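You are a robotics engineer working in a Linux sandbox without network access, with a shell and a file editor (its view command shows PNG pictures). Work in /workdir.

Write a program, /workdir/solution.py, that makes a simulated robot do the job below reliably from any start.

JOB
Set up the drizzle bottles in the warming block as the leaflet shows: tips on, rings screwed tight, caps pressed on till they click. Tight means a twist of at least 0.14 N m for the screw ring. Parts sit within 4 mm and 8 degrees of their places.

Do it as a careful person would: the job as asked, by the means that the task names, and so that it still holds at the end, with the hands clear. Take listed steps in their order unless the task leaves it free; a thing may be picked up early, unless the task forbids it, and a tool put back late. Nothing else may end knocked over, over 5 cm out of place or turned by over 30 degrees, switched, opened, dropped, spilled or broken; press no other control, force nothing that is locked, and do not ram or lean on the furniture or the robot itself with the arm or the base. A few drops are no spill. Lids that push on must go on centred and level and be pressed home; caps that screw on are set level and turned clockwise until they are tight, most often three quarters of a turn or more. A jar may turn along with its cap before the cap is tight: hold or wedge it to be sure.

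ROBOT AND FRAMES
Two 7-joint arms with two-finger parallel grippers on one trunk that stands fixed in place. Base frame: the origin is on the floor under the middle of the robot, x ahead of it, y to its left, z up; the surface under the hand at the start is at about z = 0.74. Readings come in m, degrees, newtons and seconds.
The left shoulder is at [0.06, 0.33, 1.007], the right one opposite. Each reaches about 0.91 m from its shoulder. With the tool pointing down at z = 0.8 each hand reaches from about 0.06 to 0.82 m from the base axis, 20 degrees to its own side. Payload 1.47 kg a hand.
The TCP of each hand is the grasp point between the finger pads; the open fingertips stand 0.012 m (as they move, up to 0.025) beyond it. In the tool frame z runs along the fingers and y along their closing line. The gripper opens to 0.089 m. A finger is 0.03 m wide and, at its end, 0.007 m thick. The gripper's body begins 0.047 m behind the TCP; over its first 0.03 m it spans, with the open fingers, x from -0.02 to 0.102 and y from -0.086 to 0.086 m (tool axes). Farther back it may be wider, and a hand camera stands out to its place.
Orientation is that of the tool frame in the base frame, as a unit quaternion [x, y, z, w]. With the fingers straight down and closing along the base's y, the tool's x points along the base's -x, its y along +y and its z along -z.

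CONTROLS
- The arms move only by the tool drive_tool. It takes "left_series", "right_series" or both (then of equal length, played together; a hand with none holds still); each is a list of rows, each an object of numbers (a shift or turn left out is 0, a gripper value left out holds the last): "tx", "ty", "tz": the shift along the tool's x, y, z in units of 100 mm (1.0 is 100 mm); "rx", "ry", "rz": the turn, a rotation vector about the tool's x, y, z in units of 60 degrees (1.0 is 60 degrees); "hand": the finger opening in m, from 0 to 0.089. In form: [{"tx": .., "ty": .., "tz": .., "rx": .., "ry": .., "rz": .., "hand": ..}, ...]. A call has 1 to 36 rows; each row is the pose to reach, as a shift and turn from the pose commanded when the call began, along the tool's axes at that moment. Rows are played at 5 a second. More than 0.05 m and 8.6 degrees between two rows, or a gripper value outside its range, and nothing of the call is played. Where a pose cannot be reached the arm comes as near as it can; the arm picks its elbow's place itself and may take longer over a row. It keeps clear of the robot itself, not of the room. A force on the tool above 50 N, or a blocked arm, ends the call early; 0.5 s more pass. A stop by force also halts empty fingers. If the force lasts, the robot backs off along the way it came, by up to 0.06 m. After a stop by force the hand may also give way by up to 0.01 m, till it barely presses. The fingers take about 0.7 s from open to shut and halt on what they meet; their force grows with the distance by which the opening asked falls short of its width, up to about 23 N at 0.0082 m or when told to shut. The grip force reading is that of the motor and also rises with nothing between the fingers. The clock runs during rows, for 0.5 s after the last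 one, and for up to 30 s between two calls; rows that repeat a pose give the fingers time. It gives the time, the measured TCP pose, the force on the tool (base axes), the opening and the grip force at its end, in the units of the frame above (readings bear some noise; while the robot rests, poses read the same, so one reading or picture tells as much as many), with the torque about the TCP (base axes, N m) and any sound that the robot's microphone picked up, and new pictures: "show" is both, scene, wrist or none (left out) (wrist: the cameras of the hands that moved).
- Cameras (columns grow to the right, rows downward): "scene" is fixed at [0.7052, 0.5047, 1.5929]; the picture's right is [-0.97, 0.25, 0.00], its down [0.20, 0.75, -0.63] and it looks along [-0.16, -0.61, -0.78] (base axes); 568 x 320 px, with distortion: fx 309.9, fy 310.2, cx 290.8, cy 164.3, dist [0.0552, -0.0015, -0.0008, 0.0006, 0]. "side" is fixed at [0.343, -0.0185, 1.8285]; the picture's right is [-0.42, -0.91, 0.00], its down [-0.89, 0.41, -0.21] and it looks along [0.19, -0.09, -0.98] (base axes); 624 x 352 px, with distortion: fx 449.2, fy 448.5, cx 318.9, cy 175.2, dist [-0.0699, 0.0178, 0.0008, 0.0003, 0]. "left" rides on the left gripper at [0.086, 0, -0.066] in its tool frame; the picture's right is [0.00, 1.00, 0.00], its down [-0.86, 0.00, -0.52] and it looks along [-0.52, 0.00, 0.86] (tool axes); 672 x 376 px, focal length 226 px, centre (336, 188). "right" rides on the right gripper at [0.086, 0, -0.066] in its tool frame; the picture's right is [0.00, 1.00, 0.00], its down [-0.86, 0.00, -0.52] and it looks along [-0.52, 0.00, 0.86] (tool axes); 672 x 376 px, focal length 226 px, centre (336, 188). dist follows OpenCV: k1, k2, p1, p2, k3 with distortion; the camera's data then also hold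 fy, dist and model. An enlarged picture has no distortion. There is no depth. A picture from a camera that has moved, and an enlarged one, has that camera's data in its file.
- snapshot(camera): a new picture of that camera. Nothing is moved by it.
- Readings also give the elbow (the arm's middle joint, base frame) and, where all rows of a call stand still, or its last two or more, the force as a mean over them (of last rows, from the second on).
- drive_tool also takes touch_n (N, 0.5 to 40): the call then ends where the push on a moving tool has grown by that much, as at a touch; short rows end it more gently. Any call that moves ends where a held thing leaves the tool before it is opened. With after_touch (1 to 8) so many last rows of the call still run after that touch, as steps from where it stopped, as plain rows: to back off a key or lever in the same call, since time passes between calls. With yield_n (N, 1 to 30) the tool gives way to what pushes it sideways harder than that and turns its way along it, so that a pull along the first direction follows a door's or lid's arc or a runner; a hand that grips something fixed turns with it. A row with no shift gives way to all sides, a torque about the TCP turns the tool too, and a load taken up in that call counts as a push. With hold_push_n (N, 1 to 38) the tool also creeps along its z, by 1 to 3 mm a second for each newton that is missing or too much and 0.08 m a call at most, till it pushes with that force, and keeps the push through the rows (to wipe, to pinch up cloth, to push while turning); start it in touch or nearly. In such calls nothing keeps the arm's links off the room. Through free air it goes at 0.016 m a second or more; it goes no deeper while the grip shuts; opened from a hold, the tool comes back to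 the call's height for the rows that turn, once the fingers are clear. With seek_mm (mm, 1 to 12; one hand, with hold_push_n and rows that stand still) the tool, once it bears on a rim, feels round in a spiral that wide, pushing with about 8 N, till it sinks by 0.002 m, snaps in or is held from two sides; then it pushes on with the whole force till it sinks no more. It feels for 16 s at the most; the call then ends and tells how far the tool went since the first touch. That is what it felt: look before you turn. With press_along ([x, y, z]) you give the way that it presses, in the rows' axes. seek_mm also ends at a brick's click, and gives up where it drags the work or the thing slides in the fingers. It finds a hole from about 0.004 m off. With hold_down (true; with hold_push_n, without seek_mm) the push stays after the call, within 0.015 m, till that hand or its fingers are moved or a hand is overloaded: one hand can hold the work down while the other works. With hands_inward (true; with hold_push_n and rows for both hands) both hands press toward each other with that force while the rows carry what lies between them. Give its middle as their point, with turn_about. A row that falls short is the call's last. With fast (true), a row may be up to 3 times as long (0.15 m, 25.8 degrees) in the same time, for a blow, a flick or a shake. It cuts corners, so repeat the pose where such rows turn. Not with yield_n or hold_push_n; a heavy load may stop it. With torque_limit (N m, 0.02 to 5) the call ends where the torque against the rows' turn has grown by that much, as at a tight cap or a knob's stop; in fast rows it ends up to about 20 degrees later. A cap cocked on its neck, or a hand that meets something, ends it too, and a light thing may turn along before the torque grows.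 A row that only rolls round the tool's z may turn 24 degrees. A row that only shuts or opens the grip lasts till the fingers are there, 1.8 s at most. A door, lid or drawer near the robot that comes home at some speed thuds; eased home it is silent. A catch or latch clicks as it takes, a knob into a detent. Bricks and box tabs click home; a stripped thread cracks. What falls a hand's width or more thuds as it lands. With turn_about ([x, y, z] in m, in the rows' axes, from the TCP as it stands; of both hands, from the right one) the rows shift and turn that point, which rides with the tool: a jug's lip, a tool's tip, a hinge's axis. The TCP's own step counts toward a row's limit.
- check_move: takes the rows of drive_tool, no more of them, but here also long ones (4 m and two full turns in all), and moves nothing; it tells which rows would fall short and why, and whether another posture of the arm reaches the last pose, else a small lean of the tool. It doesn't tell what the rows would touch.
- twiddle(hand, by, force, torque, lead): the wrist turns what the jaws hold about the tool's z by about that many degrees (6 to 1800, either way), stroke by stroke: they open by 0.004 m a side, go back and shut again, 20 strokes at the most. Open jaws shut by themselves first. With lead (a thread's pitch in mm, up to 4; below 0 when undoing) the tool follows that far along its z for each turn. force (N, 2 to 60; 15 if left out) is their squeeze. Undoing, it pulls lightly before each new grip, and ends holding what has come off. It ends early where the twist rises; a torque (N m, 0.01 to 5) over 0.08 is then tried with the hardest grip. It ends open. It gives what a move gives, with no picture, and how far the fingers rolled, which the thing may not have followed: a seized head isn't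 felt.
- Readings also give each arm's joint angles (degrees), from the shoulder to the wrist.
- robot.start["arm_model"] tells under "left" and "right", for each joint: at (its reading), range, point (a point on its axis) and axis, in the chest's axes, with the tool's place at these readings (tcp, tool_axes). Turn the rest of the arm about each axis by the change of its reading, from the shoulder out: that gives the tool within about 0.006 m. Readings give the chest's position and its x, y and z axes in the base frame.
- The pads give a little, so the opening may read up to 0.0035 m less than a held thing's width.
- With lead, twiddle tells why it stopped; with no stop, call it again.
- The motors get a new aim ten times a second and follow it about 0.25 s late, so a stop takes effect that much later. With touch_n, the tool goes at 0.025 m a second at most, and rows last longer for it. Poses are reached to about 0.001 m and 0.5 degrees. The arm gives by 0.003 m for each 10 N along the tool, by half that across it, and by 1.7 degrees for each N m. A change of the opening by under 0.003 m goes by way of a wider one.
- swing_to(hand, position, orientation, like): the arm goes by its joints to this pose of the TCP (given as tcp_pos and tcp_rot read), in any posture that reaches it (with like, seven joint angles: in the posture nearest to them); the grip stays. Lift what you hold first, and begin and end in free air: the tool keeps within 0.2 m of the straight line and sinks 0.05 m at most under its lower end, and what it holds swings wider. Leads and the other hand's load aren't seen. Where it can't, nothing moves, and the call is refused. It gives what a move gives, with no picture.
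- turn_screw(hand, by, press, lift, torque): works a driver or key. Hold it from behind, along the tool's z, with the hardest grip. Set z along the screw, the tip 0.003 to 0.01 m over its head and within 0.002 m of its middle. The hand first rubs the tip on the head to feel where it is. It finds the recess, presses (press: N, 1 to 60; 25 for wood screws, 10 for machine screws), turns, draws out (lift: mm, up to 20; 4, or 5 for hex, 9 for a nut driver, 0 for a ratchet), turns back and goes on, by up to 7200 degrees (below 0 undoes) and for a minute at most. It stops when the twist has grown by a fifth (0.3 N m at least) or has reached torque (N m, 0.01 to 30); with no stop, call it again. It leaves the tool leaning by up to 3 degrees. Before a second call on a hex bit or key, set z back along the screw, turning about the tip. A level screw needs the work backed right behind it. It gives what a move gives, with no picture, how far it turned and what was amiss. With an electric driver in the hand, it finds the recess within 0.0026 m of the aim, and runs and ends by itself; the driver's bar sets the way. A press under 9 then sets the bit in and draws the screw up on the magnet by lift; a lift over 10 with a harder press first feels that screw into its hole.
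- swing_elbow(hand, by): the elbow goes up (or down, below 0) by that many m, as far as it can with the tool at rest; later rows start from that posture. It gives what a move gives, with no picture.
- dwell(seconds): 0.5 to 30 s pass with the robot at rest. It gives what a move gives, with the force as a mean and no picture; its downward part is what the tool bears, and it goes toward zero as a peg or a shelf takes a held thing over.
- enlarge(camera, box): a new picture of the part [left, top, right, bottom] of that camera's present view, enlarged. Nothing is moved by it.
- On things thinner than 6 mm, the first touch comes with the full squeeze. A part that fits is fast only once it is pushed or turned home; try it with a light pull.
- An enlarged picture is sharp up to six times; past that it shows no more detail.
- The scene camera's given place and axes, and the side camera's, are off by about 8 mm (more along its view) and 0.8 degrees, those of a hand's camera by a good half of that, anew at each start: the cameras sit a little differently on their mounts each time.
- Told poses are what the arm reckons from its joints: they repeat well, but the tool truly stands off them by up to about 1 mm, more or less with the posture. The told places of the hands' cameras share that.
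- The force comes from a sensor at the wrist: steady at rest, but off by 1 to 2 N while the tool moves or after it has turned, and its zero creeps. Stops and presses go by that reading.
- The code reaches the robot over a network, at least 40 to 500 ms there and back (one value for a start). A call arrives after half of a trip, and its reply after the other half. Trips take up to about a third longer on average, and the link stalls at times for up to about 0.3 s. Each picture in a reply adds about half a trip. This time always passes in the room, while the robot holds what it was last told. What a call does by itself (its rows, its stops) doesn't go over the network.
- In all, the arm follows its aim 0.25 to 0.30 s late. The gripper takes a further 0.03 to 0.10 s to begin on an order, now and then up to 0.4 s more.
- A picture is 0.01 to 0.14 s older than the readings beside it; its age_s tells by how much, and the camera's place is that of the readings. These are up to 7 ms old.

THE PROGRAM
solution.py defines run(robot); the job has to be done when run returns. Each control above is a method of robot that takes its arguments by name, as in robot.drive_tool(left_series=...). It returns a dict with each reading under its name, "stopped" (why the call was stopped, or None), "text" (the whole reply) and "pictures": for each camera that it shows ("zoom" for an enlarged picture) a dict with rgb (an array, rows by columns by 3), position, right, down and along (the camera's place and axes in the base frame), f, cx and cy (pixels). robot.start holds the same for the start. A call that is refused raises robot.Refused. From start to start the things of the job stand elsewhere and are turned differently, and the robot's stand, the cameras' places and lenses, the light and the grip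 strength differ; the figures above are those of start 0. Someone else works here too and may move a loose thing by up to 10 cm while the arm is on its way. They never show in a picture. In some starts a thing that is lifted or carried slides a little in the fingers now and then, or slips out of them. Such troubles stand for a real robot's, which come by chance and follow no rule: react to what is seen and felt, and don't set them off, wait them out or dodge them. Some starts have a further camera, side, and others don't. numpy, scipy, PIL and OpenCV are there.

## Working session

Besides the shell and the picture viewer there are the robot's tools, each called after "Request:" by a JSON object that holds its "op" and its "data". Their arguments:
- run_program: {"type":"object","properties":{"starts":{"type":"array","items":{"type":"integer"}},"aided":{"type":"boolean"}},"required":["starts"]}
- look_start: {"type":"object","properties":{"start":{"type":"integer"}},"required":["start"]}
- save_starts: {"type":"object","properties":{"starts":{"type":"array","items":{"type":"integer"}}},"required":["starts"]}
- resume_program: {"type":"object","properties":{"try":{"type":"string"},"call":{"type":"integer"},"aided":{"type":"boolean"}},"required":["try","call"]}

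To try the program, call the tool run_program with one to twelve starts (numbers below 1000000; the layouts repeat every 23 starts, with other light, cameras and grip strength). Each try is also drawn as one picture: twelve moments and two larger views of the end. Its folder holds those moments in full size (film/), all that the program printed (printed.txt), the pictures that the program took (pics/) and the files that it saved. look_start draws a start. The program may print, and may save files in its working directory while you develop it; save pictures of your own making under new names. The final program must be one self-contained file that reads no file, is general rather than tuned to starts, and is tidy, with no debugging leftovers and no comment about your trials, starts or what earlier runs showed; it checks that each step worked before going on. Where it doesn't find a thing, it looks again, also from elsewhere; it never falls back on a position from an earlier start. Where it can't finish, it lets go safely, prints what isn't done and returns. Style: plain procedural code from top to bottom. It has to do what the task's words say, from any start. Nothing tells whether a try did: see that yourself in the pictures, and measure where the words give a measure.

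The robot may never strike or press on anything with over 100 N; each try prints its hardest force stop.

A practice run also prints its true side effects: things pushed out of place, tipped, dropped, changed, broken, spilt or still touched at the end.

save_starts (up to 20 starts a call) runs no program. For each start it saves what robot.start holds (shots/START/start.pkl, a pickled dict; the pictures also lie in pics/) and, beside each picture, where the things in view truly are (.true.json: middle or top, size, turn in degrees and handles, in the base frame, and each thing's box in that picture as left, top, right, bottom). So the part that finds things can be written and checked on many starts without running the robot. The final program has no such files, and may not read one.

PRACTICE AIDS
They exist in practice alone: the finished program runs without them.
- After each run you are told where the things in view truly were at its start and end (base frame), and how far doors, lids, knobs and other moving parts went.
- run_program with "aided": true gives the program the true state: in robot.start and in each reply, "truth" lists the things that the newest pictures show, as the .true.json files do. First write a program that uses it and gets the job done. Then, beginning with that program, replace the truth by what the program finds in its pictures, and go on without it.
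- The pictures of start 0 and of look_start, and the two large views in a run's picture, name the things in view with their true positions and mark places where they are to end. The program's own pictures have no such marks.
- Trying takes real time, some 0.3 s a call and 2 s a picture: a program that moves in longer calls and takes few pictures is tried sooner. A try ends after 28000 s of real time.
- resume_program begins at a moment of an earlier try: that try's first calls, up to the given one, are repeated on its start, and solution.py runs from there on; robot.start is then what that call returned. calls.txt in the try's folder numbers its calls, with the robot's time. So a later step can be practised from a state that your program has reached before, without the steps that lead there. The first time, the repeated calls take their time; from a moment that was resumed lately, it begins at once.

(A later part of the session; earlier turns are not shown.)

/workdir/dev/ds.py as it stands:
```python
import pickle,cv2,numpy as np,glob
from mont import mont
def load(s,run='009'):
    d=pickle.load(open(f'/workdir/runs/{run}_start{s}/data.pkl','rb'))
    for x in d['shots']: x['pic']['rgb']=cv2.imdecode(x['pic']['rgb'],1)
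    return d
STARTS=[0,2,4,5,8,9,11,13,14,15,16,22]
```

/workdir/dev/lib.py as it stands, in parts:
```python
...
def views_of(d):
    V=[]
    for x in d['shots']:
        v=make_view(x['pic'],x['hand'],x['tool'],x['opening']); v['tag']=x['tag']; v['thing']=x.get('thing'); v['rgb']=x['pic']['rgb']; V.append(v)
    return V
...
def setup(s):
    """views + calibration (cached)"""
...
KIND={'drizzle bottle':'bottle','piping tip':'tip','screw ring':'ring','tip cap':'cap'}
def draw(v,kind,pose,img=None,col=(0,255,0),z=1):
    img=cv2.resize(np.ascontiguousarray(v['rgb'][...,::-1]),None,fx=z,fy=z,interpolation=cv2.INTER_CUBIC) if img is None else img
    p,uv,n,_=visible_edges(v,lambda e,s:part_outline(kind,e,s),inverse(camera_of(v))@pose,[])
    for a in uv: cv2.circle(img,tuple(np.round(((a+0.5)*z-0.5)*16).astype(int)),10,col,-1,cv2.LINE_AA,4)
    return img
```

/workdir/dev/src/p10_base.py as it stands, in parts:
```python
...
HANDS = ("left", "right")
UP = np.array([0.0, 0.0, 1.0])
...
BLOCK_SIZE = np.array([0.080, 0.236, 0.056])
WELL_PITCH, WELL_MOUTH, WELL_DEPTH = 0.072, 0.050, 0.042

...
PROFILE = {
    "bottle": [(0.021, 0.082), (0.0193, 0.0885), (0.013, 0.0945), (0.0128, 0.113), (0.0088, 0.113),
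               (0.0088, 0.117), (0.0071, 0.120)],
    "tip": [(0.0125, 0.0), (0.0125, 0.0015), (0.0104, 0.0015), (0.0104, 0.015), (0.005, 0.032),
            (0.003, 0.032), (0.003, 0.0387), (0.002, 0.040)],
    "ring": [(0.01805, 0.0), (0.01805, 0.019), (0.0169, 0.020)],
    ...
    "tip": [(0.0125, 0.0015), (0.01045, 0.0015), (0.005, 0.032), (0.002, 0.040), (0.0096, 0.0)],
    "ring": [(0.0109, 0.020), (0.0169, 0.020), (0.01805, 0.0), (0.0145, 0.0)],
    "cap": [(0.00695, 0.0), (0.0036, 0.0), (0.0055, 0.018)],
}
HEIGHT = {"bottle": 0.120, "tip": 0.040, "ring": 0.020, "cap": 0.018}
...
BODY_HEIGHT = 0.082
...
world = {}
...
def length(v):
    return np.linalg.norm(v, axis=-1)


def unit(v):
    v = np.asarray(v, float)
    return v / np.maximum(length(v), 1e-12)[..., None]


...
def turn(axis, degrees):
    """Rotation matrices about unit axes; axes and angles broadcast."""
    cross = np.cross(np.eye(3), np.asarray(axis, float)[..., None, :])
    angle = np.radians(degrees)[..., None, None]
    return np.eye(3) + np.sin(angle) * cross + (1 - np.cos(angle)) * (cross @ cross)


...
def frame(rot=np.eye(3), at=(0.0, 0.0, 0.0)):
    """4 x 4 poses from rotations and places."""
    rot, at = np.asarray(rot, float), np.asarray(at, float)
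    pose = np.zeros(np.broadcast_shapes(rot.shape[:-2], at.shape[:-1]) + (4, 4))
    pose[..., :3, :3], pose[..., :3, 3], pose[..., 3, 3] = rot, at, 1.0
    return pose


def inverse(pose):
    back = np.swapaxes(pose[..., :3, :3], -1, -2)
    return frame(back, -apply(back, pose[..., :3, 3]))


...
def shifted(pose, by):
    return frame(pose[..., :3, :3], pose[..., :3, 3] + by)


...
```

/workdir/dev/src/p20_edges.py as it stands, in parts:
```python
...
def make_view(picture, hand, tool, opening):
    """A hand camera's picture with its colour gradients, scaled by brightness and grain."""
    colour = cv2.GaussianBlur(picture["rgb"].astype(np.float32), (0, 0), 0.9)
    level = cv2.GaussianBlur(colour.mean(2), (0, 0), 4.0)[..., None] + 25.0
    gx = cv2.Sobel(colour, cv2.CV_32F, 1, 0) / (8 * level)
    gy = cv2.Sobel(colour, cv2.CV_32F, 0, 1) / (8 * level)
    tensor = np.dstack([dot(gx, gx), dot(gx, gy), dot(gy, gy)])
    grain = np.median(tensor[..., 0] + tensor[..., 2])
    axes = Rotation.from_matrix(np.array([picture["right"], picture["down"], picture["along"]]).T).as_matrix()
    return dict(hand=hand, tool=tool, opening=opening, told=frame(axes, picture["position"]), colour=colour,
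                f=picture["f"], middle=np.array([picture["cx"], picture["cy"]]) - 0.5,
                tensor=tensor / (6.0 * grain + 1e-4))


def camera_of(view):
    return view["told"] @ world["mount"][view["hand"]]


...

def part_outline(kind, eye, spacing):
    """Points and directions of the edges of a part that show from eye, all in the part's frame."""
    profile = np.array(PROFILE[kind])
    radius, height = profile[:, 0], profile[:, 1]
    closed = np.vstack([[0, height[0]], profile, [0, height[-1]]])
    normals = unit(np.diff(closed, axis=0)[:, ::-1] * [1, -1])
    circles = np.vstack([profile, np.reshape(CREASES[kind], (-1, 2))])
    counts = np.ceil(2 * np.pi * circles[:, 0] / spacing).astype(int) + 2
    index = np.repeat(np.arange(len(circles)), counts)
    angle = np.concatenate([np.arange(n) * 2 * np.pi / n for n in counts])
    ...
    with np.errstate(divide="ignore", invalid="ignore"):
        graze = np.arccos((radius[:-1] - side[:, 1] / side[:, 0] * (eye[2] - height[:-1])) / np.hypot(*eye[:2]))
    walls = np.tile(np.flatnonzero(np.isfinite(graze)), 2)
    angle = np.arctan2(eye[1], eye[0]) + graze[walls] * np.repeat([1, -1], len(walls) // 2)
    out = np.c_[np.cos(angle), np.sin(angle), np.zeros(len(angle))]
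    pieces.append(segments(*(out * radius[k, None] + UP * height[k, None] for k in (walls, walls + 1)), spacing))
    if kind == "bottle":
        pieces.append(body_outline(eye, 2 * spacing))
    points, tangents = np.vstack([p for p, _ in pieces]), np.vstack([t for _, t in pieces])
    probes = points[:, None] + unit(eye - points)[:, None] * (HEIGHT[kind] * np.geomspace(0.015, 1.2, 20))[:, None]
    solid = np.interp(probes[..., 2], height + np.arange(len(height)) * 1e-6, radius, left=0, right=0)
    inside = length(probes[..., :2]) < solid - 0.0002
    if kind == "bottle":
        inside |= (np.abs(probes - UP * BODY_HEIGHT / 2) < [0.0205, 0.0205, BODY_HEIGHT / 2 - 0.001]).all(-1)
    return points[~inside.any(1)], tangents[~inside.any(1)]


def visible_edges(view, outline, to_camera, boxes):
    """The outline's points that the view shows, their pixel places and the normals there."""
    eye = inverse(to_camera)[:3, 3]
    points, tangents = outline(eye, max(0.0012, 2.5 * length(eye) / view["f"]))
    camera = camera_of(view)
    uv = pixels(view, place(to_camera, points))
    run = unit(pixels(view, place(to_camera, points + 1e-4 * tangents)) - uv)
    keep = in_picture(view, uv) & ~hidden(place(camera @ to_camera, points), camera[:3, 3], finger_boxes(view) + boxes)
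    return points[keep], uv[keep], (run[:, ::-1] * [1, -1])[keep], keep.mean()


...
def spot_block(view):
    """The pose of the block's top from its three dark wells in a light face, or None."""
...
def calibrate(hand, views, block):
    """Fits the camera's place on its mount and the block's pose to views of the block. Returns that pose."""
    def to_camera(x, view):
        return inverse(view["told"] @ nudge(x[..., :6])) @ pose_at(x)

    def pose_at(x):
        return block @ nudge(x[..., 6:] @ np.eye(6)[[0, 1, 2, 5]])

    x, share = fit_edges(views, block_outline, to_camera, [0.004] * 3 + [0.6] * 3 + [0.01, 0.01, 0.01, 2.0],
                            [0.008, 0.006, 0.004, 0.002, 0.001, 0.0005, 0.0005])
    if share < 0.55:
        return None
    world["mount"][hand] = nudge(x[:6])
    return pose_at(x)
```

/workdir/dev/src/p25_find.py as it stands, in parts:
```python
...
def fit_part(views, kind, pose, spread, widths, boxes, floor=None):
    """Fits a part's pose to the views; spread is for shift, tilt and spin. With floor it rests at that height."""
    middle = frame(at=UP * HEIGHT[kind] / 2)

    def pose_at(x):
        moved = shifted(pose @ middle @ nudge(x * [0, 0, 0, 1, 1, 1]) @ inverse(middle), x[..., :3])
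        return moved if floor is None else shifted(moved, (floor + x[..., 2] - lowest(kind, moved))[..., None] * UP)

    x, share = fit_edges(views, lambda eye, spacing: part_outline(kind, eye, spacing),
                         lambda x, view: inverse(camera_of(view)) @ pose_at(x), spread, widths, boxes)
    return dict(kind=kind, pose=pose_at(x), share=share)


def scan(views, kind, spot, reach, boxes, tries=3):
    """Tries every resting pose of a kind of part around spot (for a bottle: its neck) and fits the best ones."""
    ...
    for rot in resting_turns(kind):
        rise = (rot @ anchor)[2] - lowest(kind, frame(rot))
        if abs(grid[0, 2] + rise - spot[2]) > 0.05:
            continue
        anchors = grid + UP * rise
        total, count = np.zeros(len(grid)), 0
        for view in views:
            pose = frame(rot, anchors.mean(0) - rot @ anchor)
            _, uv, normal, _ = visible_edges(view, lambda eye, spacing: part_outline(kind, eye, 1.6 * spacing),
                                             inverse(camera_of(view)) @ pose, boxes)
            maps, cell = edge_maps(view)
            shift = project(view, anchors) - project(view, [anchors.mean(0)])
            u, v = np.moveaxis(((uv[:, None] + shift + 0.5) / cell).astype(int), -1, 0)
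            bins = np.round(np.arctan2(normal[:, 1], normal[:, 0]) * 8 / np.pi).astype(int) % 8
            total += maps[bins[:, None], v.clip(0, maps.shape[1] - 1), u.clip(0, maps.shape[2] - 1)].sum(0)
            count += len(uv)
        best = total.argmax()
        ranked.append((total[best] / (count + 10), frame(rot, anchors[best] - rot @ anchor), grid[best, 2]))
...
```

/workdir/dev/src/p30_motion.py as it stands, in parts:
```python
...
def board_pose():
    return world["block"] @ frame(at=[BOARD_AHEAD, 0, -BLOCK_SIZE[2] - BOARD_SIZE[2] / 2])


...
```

View /workdir/dev/m2.png

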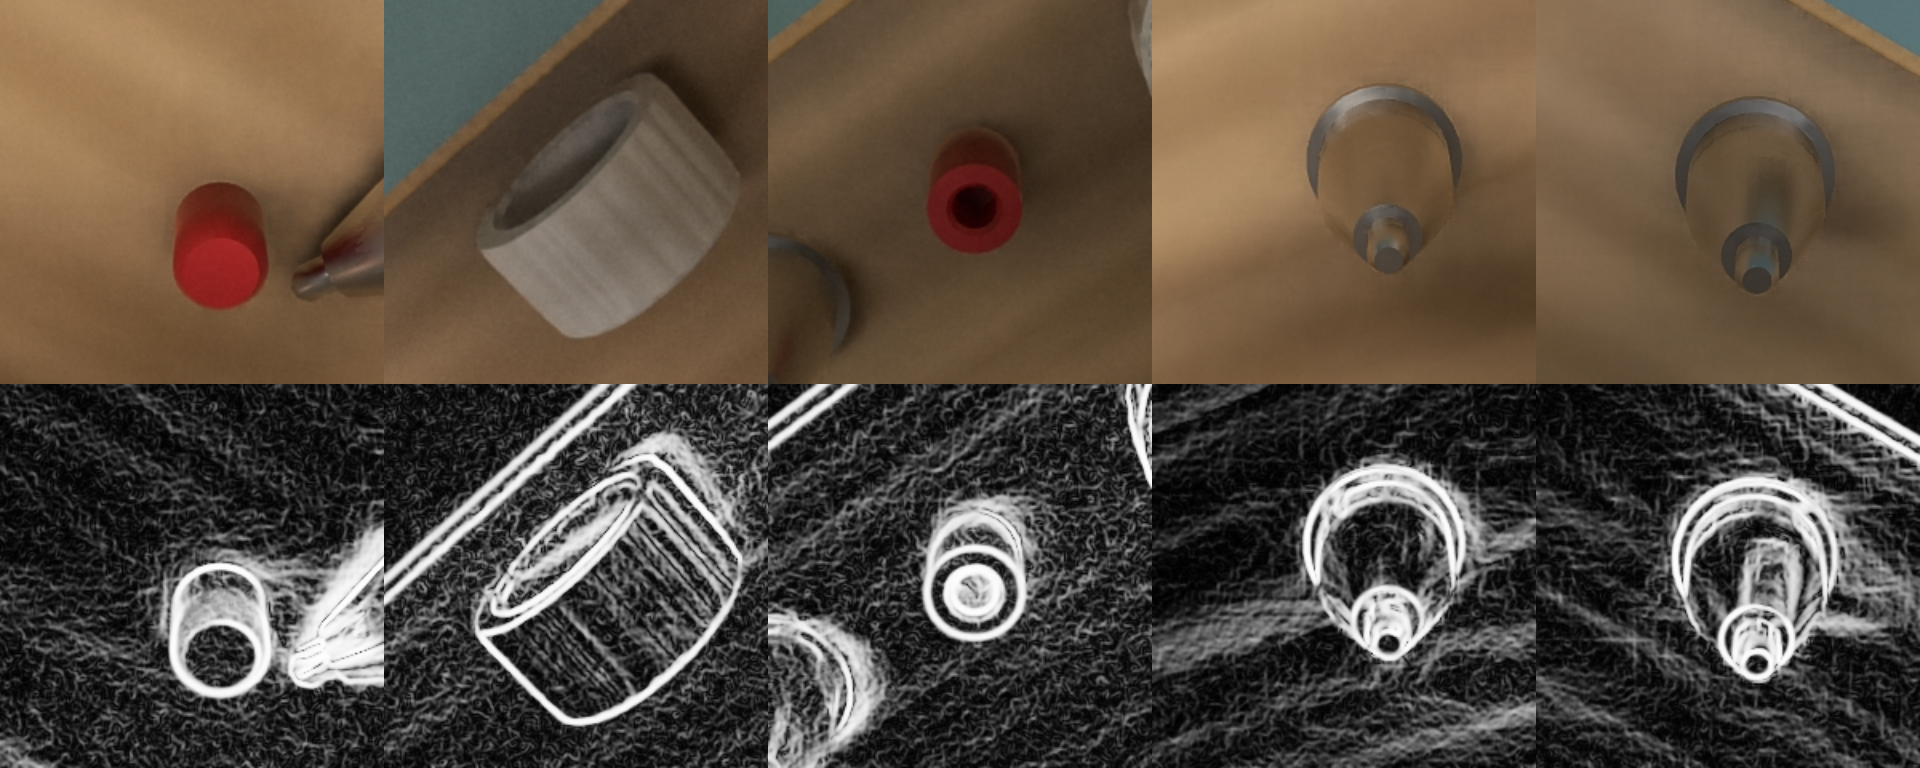

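View /workdir/dev/m1.png

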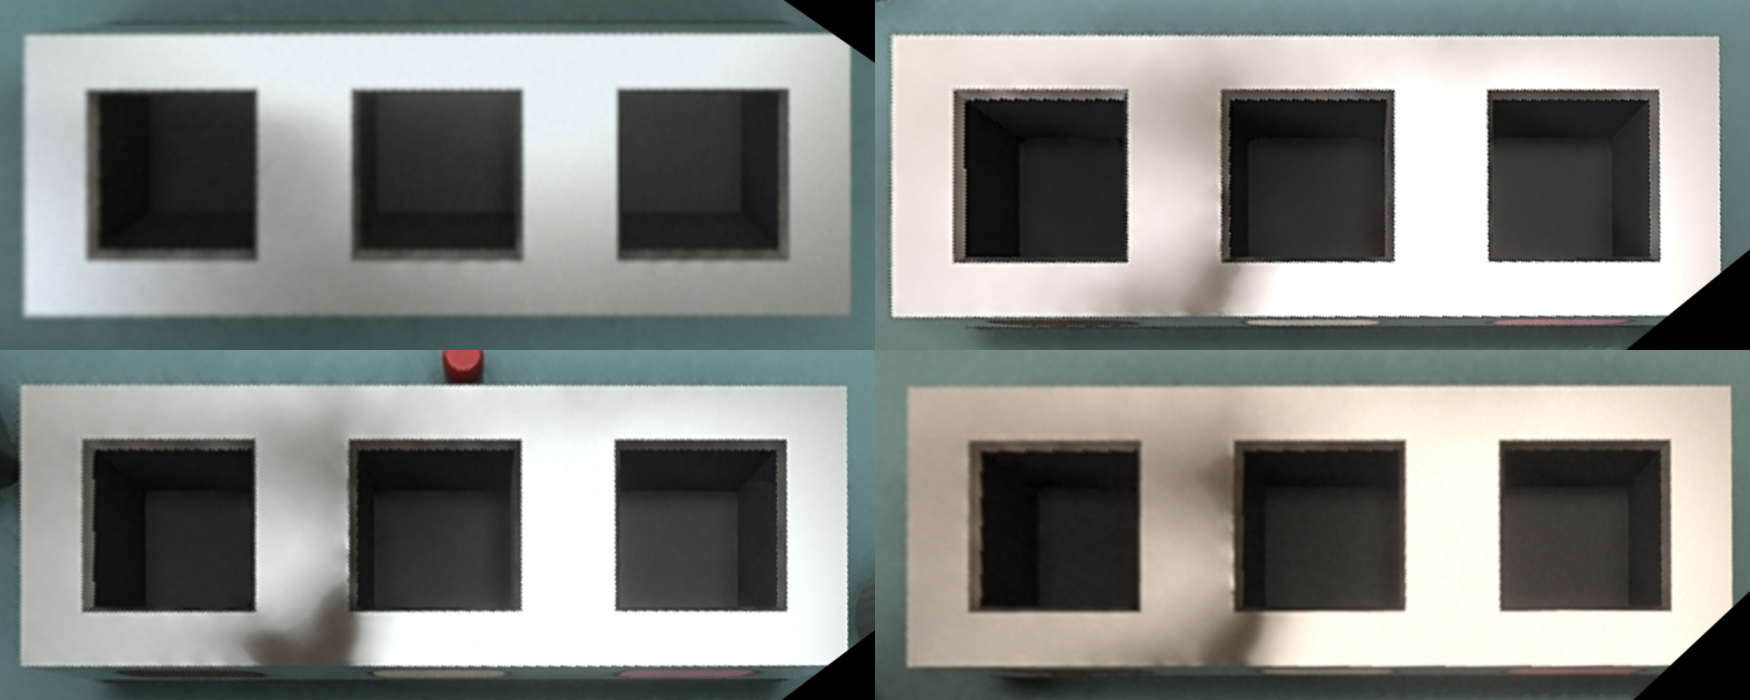

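```bash
cd /workdir/dev; export OMP_NUM_THREADS=1 OPENBLAS_NUM_THREADS=1; sed -i 's/= 0.072, 0.050, 0.042/= 0.076, 0.049, 0.042/; s/(0.0145, 0.0)\]/(0.0149, 0.0)]/; s/(0.0036, 0.0)/(0.0038, 0.0)/' src/p10_base.py; sed -i 's/\[0.004\] \* 3 + \[0.6\] \* 3 + \[0.01, 0.01, 0.01, 2.0\]/[0.004, 0.004, 0.008] + [0.6] * 3 + [0.01, 0.01, 0.002, 2.0]/' src/p20_edges.py; rm cache_*.pkl
cat > t4.py <<'E'
from lib import *
for s in STARTS:
    d=load(s); V=views_of(d); world['mount']={h:frame() for h in HANDS}
    b=np.array([t for t in d['truth'] if t['name']=='warming block'][0]['centre'])+[0,0,.028]
    for h in HANDS:
        vs=[v for v in V if v['hand']==h and v['tag']!='close']
        t=time.time(); B=None
        for v in vs[2:4]+vs[:2]:
            B=spot_block(v)
            if B is not None: break
        if B is None: print(s,h,'none'); continue
        t1=time.time(); B0=B.copy(); B[2,3]=0.808
        C=calibrate(h,[v for v in vs if v['tag']=='cal']+vs[2:4],B)
        M=world['mount'][h]
        print(s,h,len(vs),(B0[:3,3]-b)*1e3,'->',None if C is None else (C[:3,3]-b)*1e3,None if C is None else round(np.degrees(C[1,0]),2),M[:3,3]*1e3,Rotation.from_matrix(M[:3,:3]).as_rotvec(degrees=True),round(t1-t,1),round(time.time()-t1,1))
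E
python t4.py
```

```text
0 left 8 [0.54 1.97 2.15] -> [-0.01  0.05 -0.56] 0.06 [ 1.96 -1.7   1.74] [-0.2   0.01 -0.39] 0.2 0.1
0 right 8 [-1.2   1.9  -2.41] -> [-0.14  0.7   1.02] -0.05 [-0.63  2.42 -3.78] [0.45 0.2  0.15] 0.2 0.1
2 left 8 [-0.33  7.24  1.24] -> [-0.04  1.49  0.28] 0.14 [-0.1   1.04  1.12] [0.26 0.79 0.06] 0.2 0.1
2 right 8 [-4.61 -3.93 -4.26] -> [-1.15 -0.35 -1.48] 0.01 [-2.11 -1.62 -3.94] [ 0.21 -0.22 -0.2 ] 0.2 0.1
4 left 8 [-3.63  5.8  -0.11] -> [0.06 0.7  0.48] 0.16 [ 4.16 -2.61 -1.9 ] [ 0.13  0.15 -0.33] 0.2 0.1
4 right 8 [ -6.38   1.17 -10.24] -> [0.11 0.88 0.46] -0.12 [  2.05  -2.5  -11.27] [ 0.2  -0.26  0.13] 0.2 0.1
5 left 8 [ 1.95  3.32 -6.98] -> [ 1.   -0.05  1.1 ] 0.17 [ 4.07 -0.44 -8.18] [-0.47 -0.08  0.05] 0.2 0.1
5 right 8 [ 1.98 -1.66 -4.93] -> [-0.74  2.18 -0.24] 0.03 [-0.85  2.85 -4.08] [-0.08 -0.46  0.01] 0.2 0.1
8 left 8 [-6.4  -3.71  1.37] -> [-0.83 -0.88 -0.92] -0.24 [-4.16 -6.26  0.44] [-0.02  0.16 -0.17] 0.2 0.1
8 right 4 [-2.35 -6.76 -3.67] -> [-0.97 -0.43  0.66] -0.28 [-3.81 -1.01 -4.74] [-0.14 -0.52  0.24] 0.2 0.1
9 left 8 [-0.48  2.07 -1.15] -> [-0.42 -0.09  0.84] 0.09 [ 4.86  1.81 -2.49] [ 0.21 -0.38  0.06] 0.2 0.1
9 right 8 [ 3.78 -0.46 10.57] -> [ 0.04  0.9  -1.31] -0.05 [-3.78 -0.78 11.56] [-0.21  0.34  0.1 ] 0.2 0.1
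11 left 8 [ 1.52  4.96 -0.87] -> [1.07 0.54 0.82] 0.05 [ 3.44 -0.9  -1.83] [-0.24  0.15 -0.16] 0.2 0.1
11 right 8 [-2.14 -3.44 -1.47] -> [-0.44 -0.08  0.25] -0.04 [-5.05  1.57 -2.39] [ 0.45  0.19 -0.08] 0.2 0.1
13 left 4 [-2.7  -6.13 13.14] -> [1.91 0.29 0.02] 0.46 [-1.76 -8.05 10.01] [-0.14 -0.65 -0.21] 0.2 0.1
13 right 8 [ 6.46 -4.77  5.21] -> [ 0.41 -0.27  0.45] 0.01 [-5.5   6.4   6.13] [ 0.29  0.11 -0.06] 0.2 0.1
14 left 8 [-4.4  -3.31  4.37] -> [-0.65  0.4   0.35] 0.15 [-3.15 -4.71  2.44] [-0.01 -0.07 -0.09] 0.2 0.1
14 right 4 [ 7.34  0.26 12.69] -> [ 2.3  -1.9   0.28] -0.07 [ 2.08 -1.96  9.94] [-0.7   0.19 -0.28] 0.2 0.1
15 left 8 [-1.56  4.79 -1.14] -> [-0.04 -0.12 -0.11] 0.01 [ 4.7  -2.7  -1.41] [-0.17  0.05  0.09] 0.2 0.1
15 right 8 [6.75 1.55 1.49] -> [ 0.28  1.27 -0.49] -0.01 [0.96 3.19 2.96] [-0.38 -0.09 -0.03] 0.2 0.1
16 left 8 [ -7.77  -0.35 -11.28] -> [-0.41  0.48  0.56] 0.24 [ -1.27  -0.34 -13.52] [0.61 0.02 0.39] 0.2 0.1
16 right 8 [0.62 3.3  4.38] -> [ 0.38 -0.58 -0.34] -0.0 [4.09 0.95 4.77] [ 0.38 -0.02 -0.29] 0.2 0.1
22 left 8 [ 4.68  2.19 11.09] -> [ 0.47  0.98 -0.71] 0.03 [-2.1  -0.23 12.28] [-0.17  0.47  0.29] 0.2 0.1
22 right 8 [0.7  4.3  1.45] -> [ 1.1   1.98 -0.43] 0.06 [-0.15  2.17  1.23] [0.48 0.37 0.03] 0.2 0.1
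```

```bash
cd /workdir/dev; export OMP_NUM_THREADS=1 OPENBLAS_NUM_THREADS=1; python - <<'E'
p='src/p20_edges.py'; s=open(p).read()
s=s.replace('''def part_outline(kind, eye, spacing):
    """Points and directions of the edges of a part that show from eye, all in the part's frame."""''','''def part_edges(kind, eye, spacing):
    """Points and directions of a part's silhouette and creases as seen from eye, all in the part's frame."""''')
a=s.index('    points, tangents = np.vstack([p for p, _ in pieces])'); b=s.index('def visible_edges')
s=s[:a]+'''    return np.vstack([p for p, _ in pieces]), np.vstack([t for _, t in pieces])


def within_part(kind, points):
    radius, height = np.array(PROFILE[kind]).T
    solid = np.interp(points[..., 2], height + np.arange(len(height)) * 1e-6, radius, left=0, right=0)
    within = length(points[..., :2]) < solid - 0.0002
    if kind == "bottle":
        within |= (np.abs(points - UP * BODY_HEIGHT / 2) < [0.0203, 0.0203, BODY_HEIGHT / 2 - 0.001]).all(-1)
    return within


def outline_of(layers):
    """The function that gives the visible edges of parts stacked on one axis; layers is {kind: height of its foot}."""
    def outline(eye, spacing):
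        edges = [(part_edges(kind, eye - UP * z, spacing), z) for kind, z in layers.items()]
        points, tangents = np.vstack([p + UP * z for (p, _), z in edges]), np.vstack([t for (_, t), _ in edges])
        depths = np.geomspace(0.0004, 1.2 * max(HEIGHT[kind] for kind in layers), 22)
        probes = points[:, None] + unit(eye - points)[:, None] * depths[:, None]
        covered = np.any([within_part(kind, probes - UP * z).any(1) for kind, z in layers.items()], 0)
        return points[~covered], tangents[~covered]
    return outline


'''+s[b:]
s=s.replace('''def visible_edges(view, outline, to_camera, boxes):''','''def visible_edges(view, outline, to_camera, boxes, sparse=1.0):''').replace("outline(eye, max(0.0012","outline(eye, sparse * max(0.0012")
s=s.replace("tensor / (6.0 * grain + 1e-4))","tensor / (KG * grain + KF))")
open(p,'w').write(s)
p='src/p25_find.py'; s=open(p).read()
s=s.replace("lambda eye, spacing: part_outline(kind, eye, spacing)","outline_of({kind: 0.0})")
s=s.replace('''visible_edges(view, lambda eye, spacing: part_outline(kind, eye, 1.6 * spacing),
                                             inverse(camera_of(view)) @ pose, boxes)''','''visible_edges(view, outline_of({kind: 0.0}), inverse(camera_of(view)) @ pose, boxes, 1.6)''')
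open(p,'w').write(s)
E
sed -i 's/lambda e,s:part_outline(kind,e,s)/outline_of({kind:0.0})/' lib.py; echo "KG,KF=6,1e-4" >> lib.py
cat > t14.py <<'E'
import lib
from lib import *
for kg,kf in ((6,1e-4),(10,3e-4),(10,6e-4),(10,12e-4)):
  lib.KG,lib.KF=kg,kf; R={k:[] for k in HEIGHT}
  for s in STARTS:
    d,V=setup(s); world['board']=board_pose()
    for v in V:
        t=v['thing']
        if t is None: continue
        k=KIND[t['name']]; c=np.array(t['centre'])
        if k=='bottle' and t['tilt']>5: continue
        if t['tilt']<3: P=frame(turn(UP,t['yaw']),c-UP*HEIGHT[k]/2)
        elif t['tilt']>175: P=frame(turn([0,1,0],180),c+UP*HEIGHT[k]/2)
        else: P=scan([v],k,c,0.004,[],tries=6)['pose']
        W=[.002,.001,.0005,.0003,.0002]; S=[.002]*3+[2,2,2]
        a=fit_part([v],k,P,S,W,[]); F=a['pose']@frame(turn([0,1,0],180),UP*HEIGHT[k])
        b=fit_part([v],k,F,S,W,[])
        o=fit_part([v],k,shifted(P,[0.02,0.02,0]),S,W,[])
        R[k].append((a['share'],a['share']-b['share'],o['share'],t['tilt']))
  for k in R:
    a=np.array(R[k]); print(kg,kf,k,'share',np.percentile(a[:,0],[0,10,50]),'flip gap',np.percentile(a[:,1],[0,10,50]),'off',np.percentile(a[:,2],[50,100]),a[a[:,3]>80,1])
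E
python t14.py
```

```text
6 0.0001 bottle share [0.58 0.63 0.7 ] flip gap [0.28 0.39 0.48] off [0.05 0.13] []
6 0.0001 tip share [0.36 0.5  0.61] flip gap [0.27 0.35 0.52] off [0.04 0.12] [0.27 0.41 0.33 0.28]
6 0.0001 ring share [0.3  0.66 0.72] flip gap [0.05 0.1  0.17] off [0.03 0.08] [0.12]
6 0.0001 cap share [0.62 0.75 0.8 ] flip gap [0.05 0.11 0.17] off [0.02 0.09] [0.38 0.39 0.23]
10 0.0003 bottle share [0.53 0.59 0.66] flip gap [0.25 0.36 0.44] off [0.05 0.12] []
10 0.0003 tip share [0.33 0.45 0.58] flip gap [0.27 0.35 0.48] off [0.03 0.1 ] [0.27 0.41 0.3  0.31]
10 0.0003 ring share [0.25 0.63 0.7 ] flip gap [-0.17  0.09  0.16] off [0.02 0.07] [-0.17]
10 0.0003 cap share [0.58 0.72 0.78] flip gap [0.05 0.11 0.17] off [0.01 0.08] [0.38 0.29 0.23]
10 0.0006 bottle share [0.51 0.56 0.64] flip gap [0.24 0.35 0.44] off [0.05 0.11] []
10 0.0006 tip share [0.3  0.43 0.56] flip gap [0.25 0.34 0.47] off [0.02 0.11] [0.25 0.39 0.31 0.31]
10 0.0006 ring share [0.4  0.61 0.69] flip gap [0.05 0.08 0.13] off [0.02 0.07] [0.15]
10 0.0006 cap share [0.57 0.71 0.77] flip gap [0.05 0.11 0.17] off [0.01 0.07] [0.38 0.28 0.23]
10 0.0012 bottle share [0.48 0.52 0.62] flip gap [0.22 0.33 0.43] off [0.04 0.1 ] []
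10 0.0012 tip share [0.26 0.39 0.52] flip gap [0.22 0.33 0.43] off [0.02 0.09] [0.22 0.38 0.29 0.31]
10 0.0012 ring share [0.39 0.58 0.67] flip gap [0.04 0.08 0.12] off [0.02 0.07] [0.14]
10 0.0012 cap share [0.55 0.69 0.74] flip gap [0.05 0.11 0.16] off [0.01 0.06] [0.37 0.27 0.22]
```

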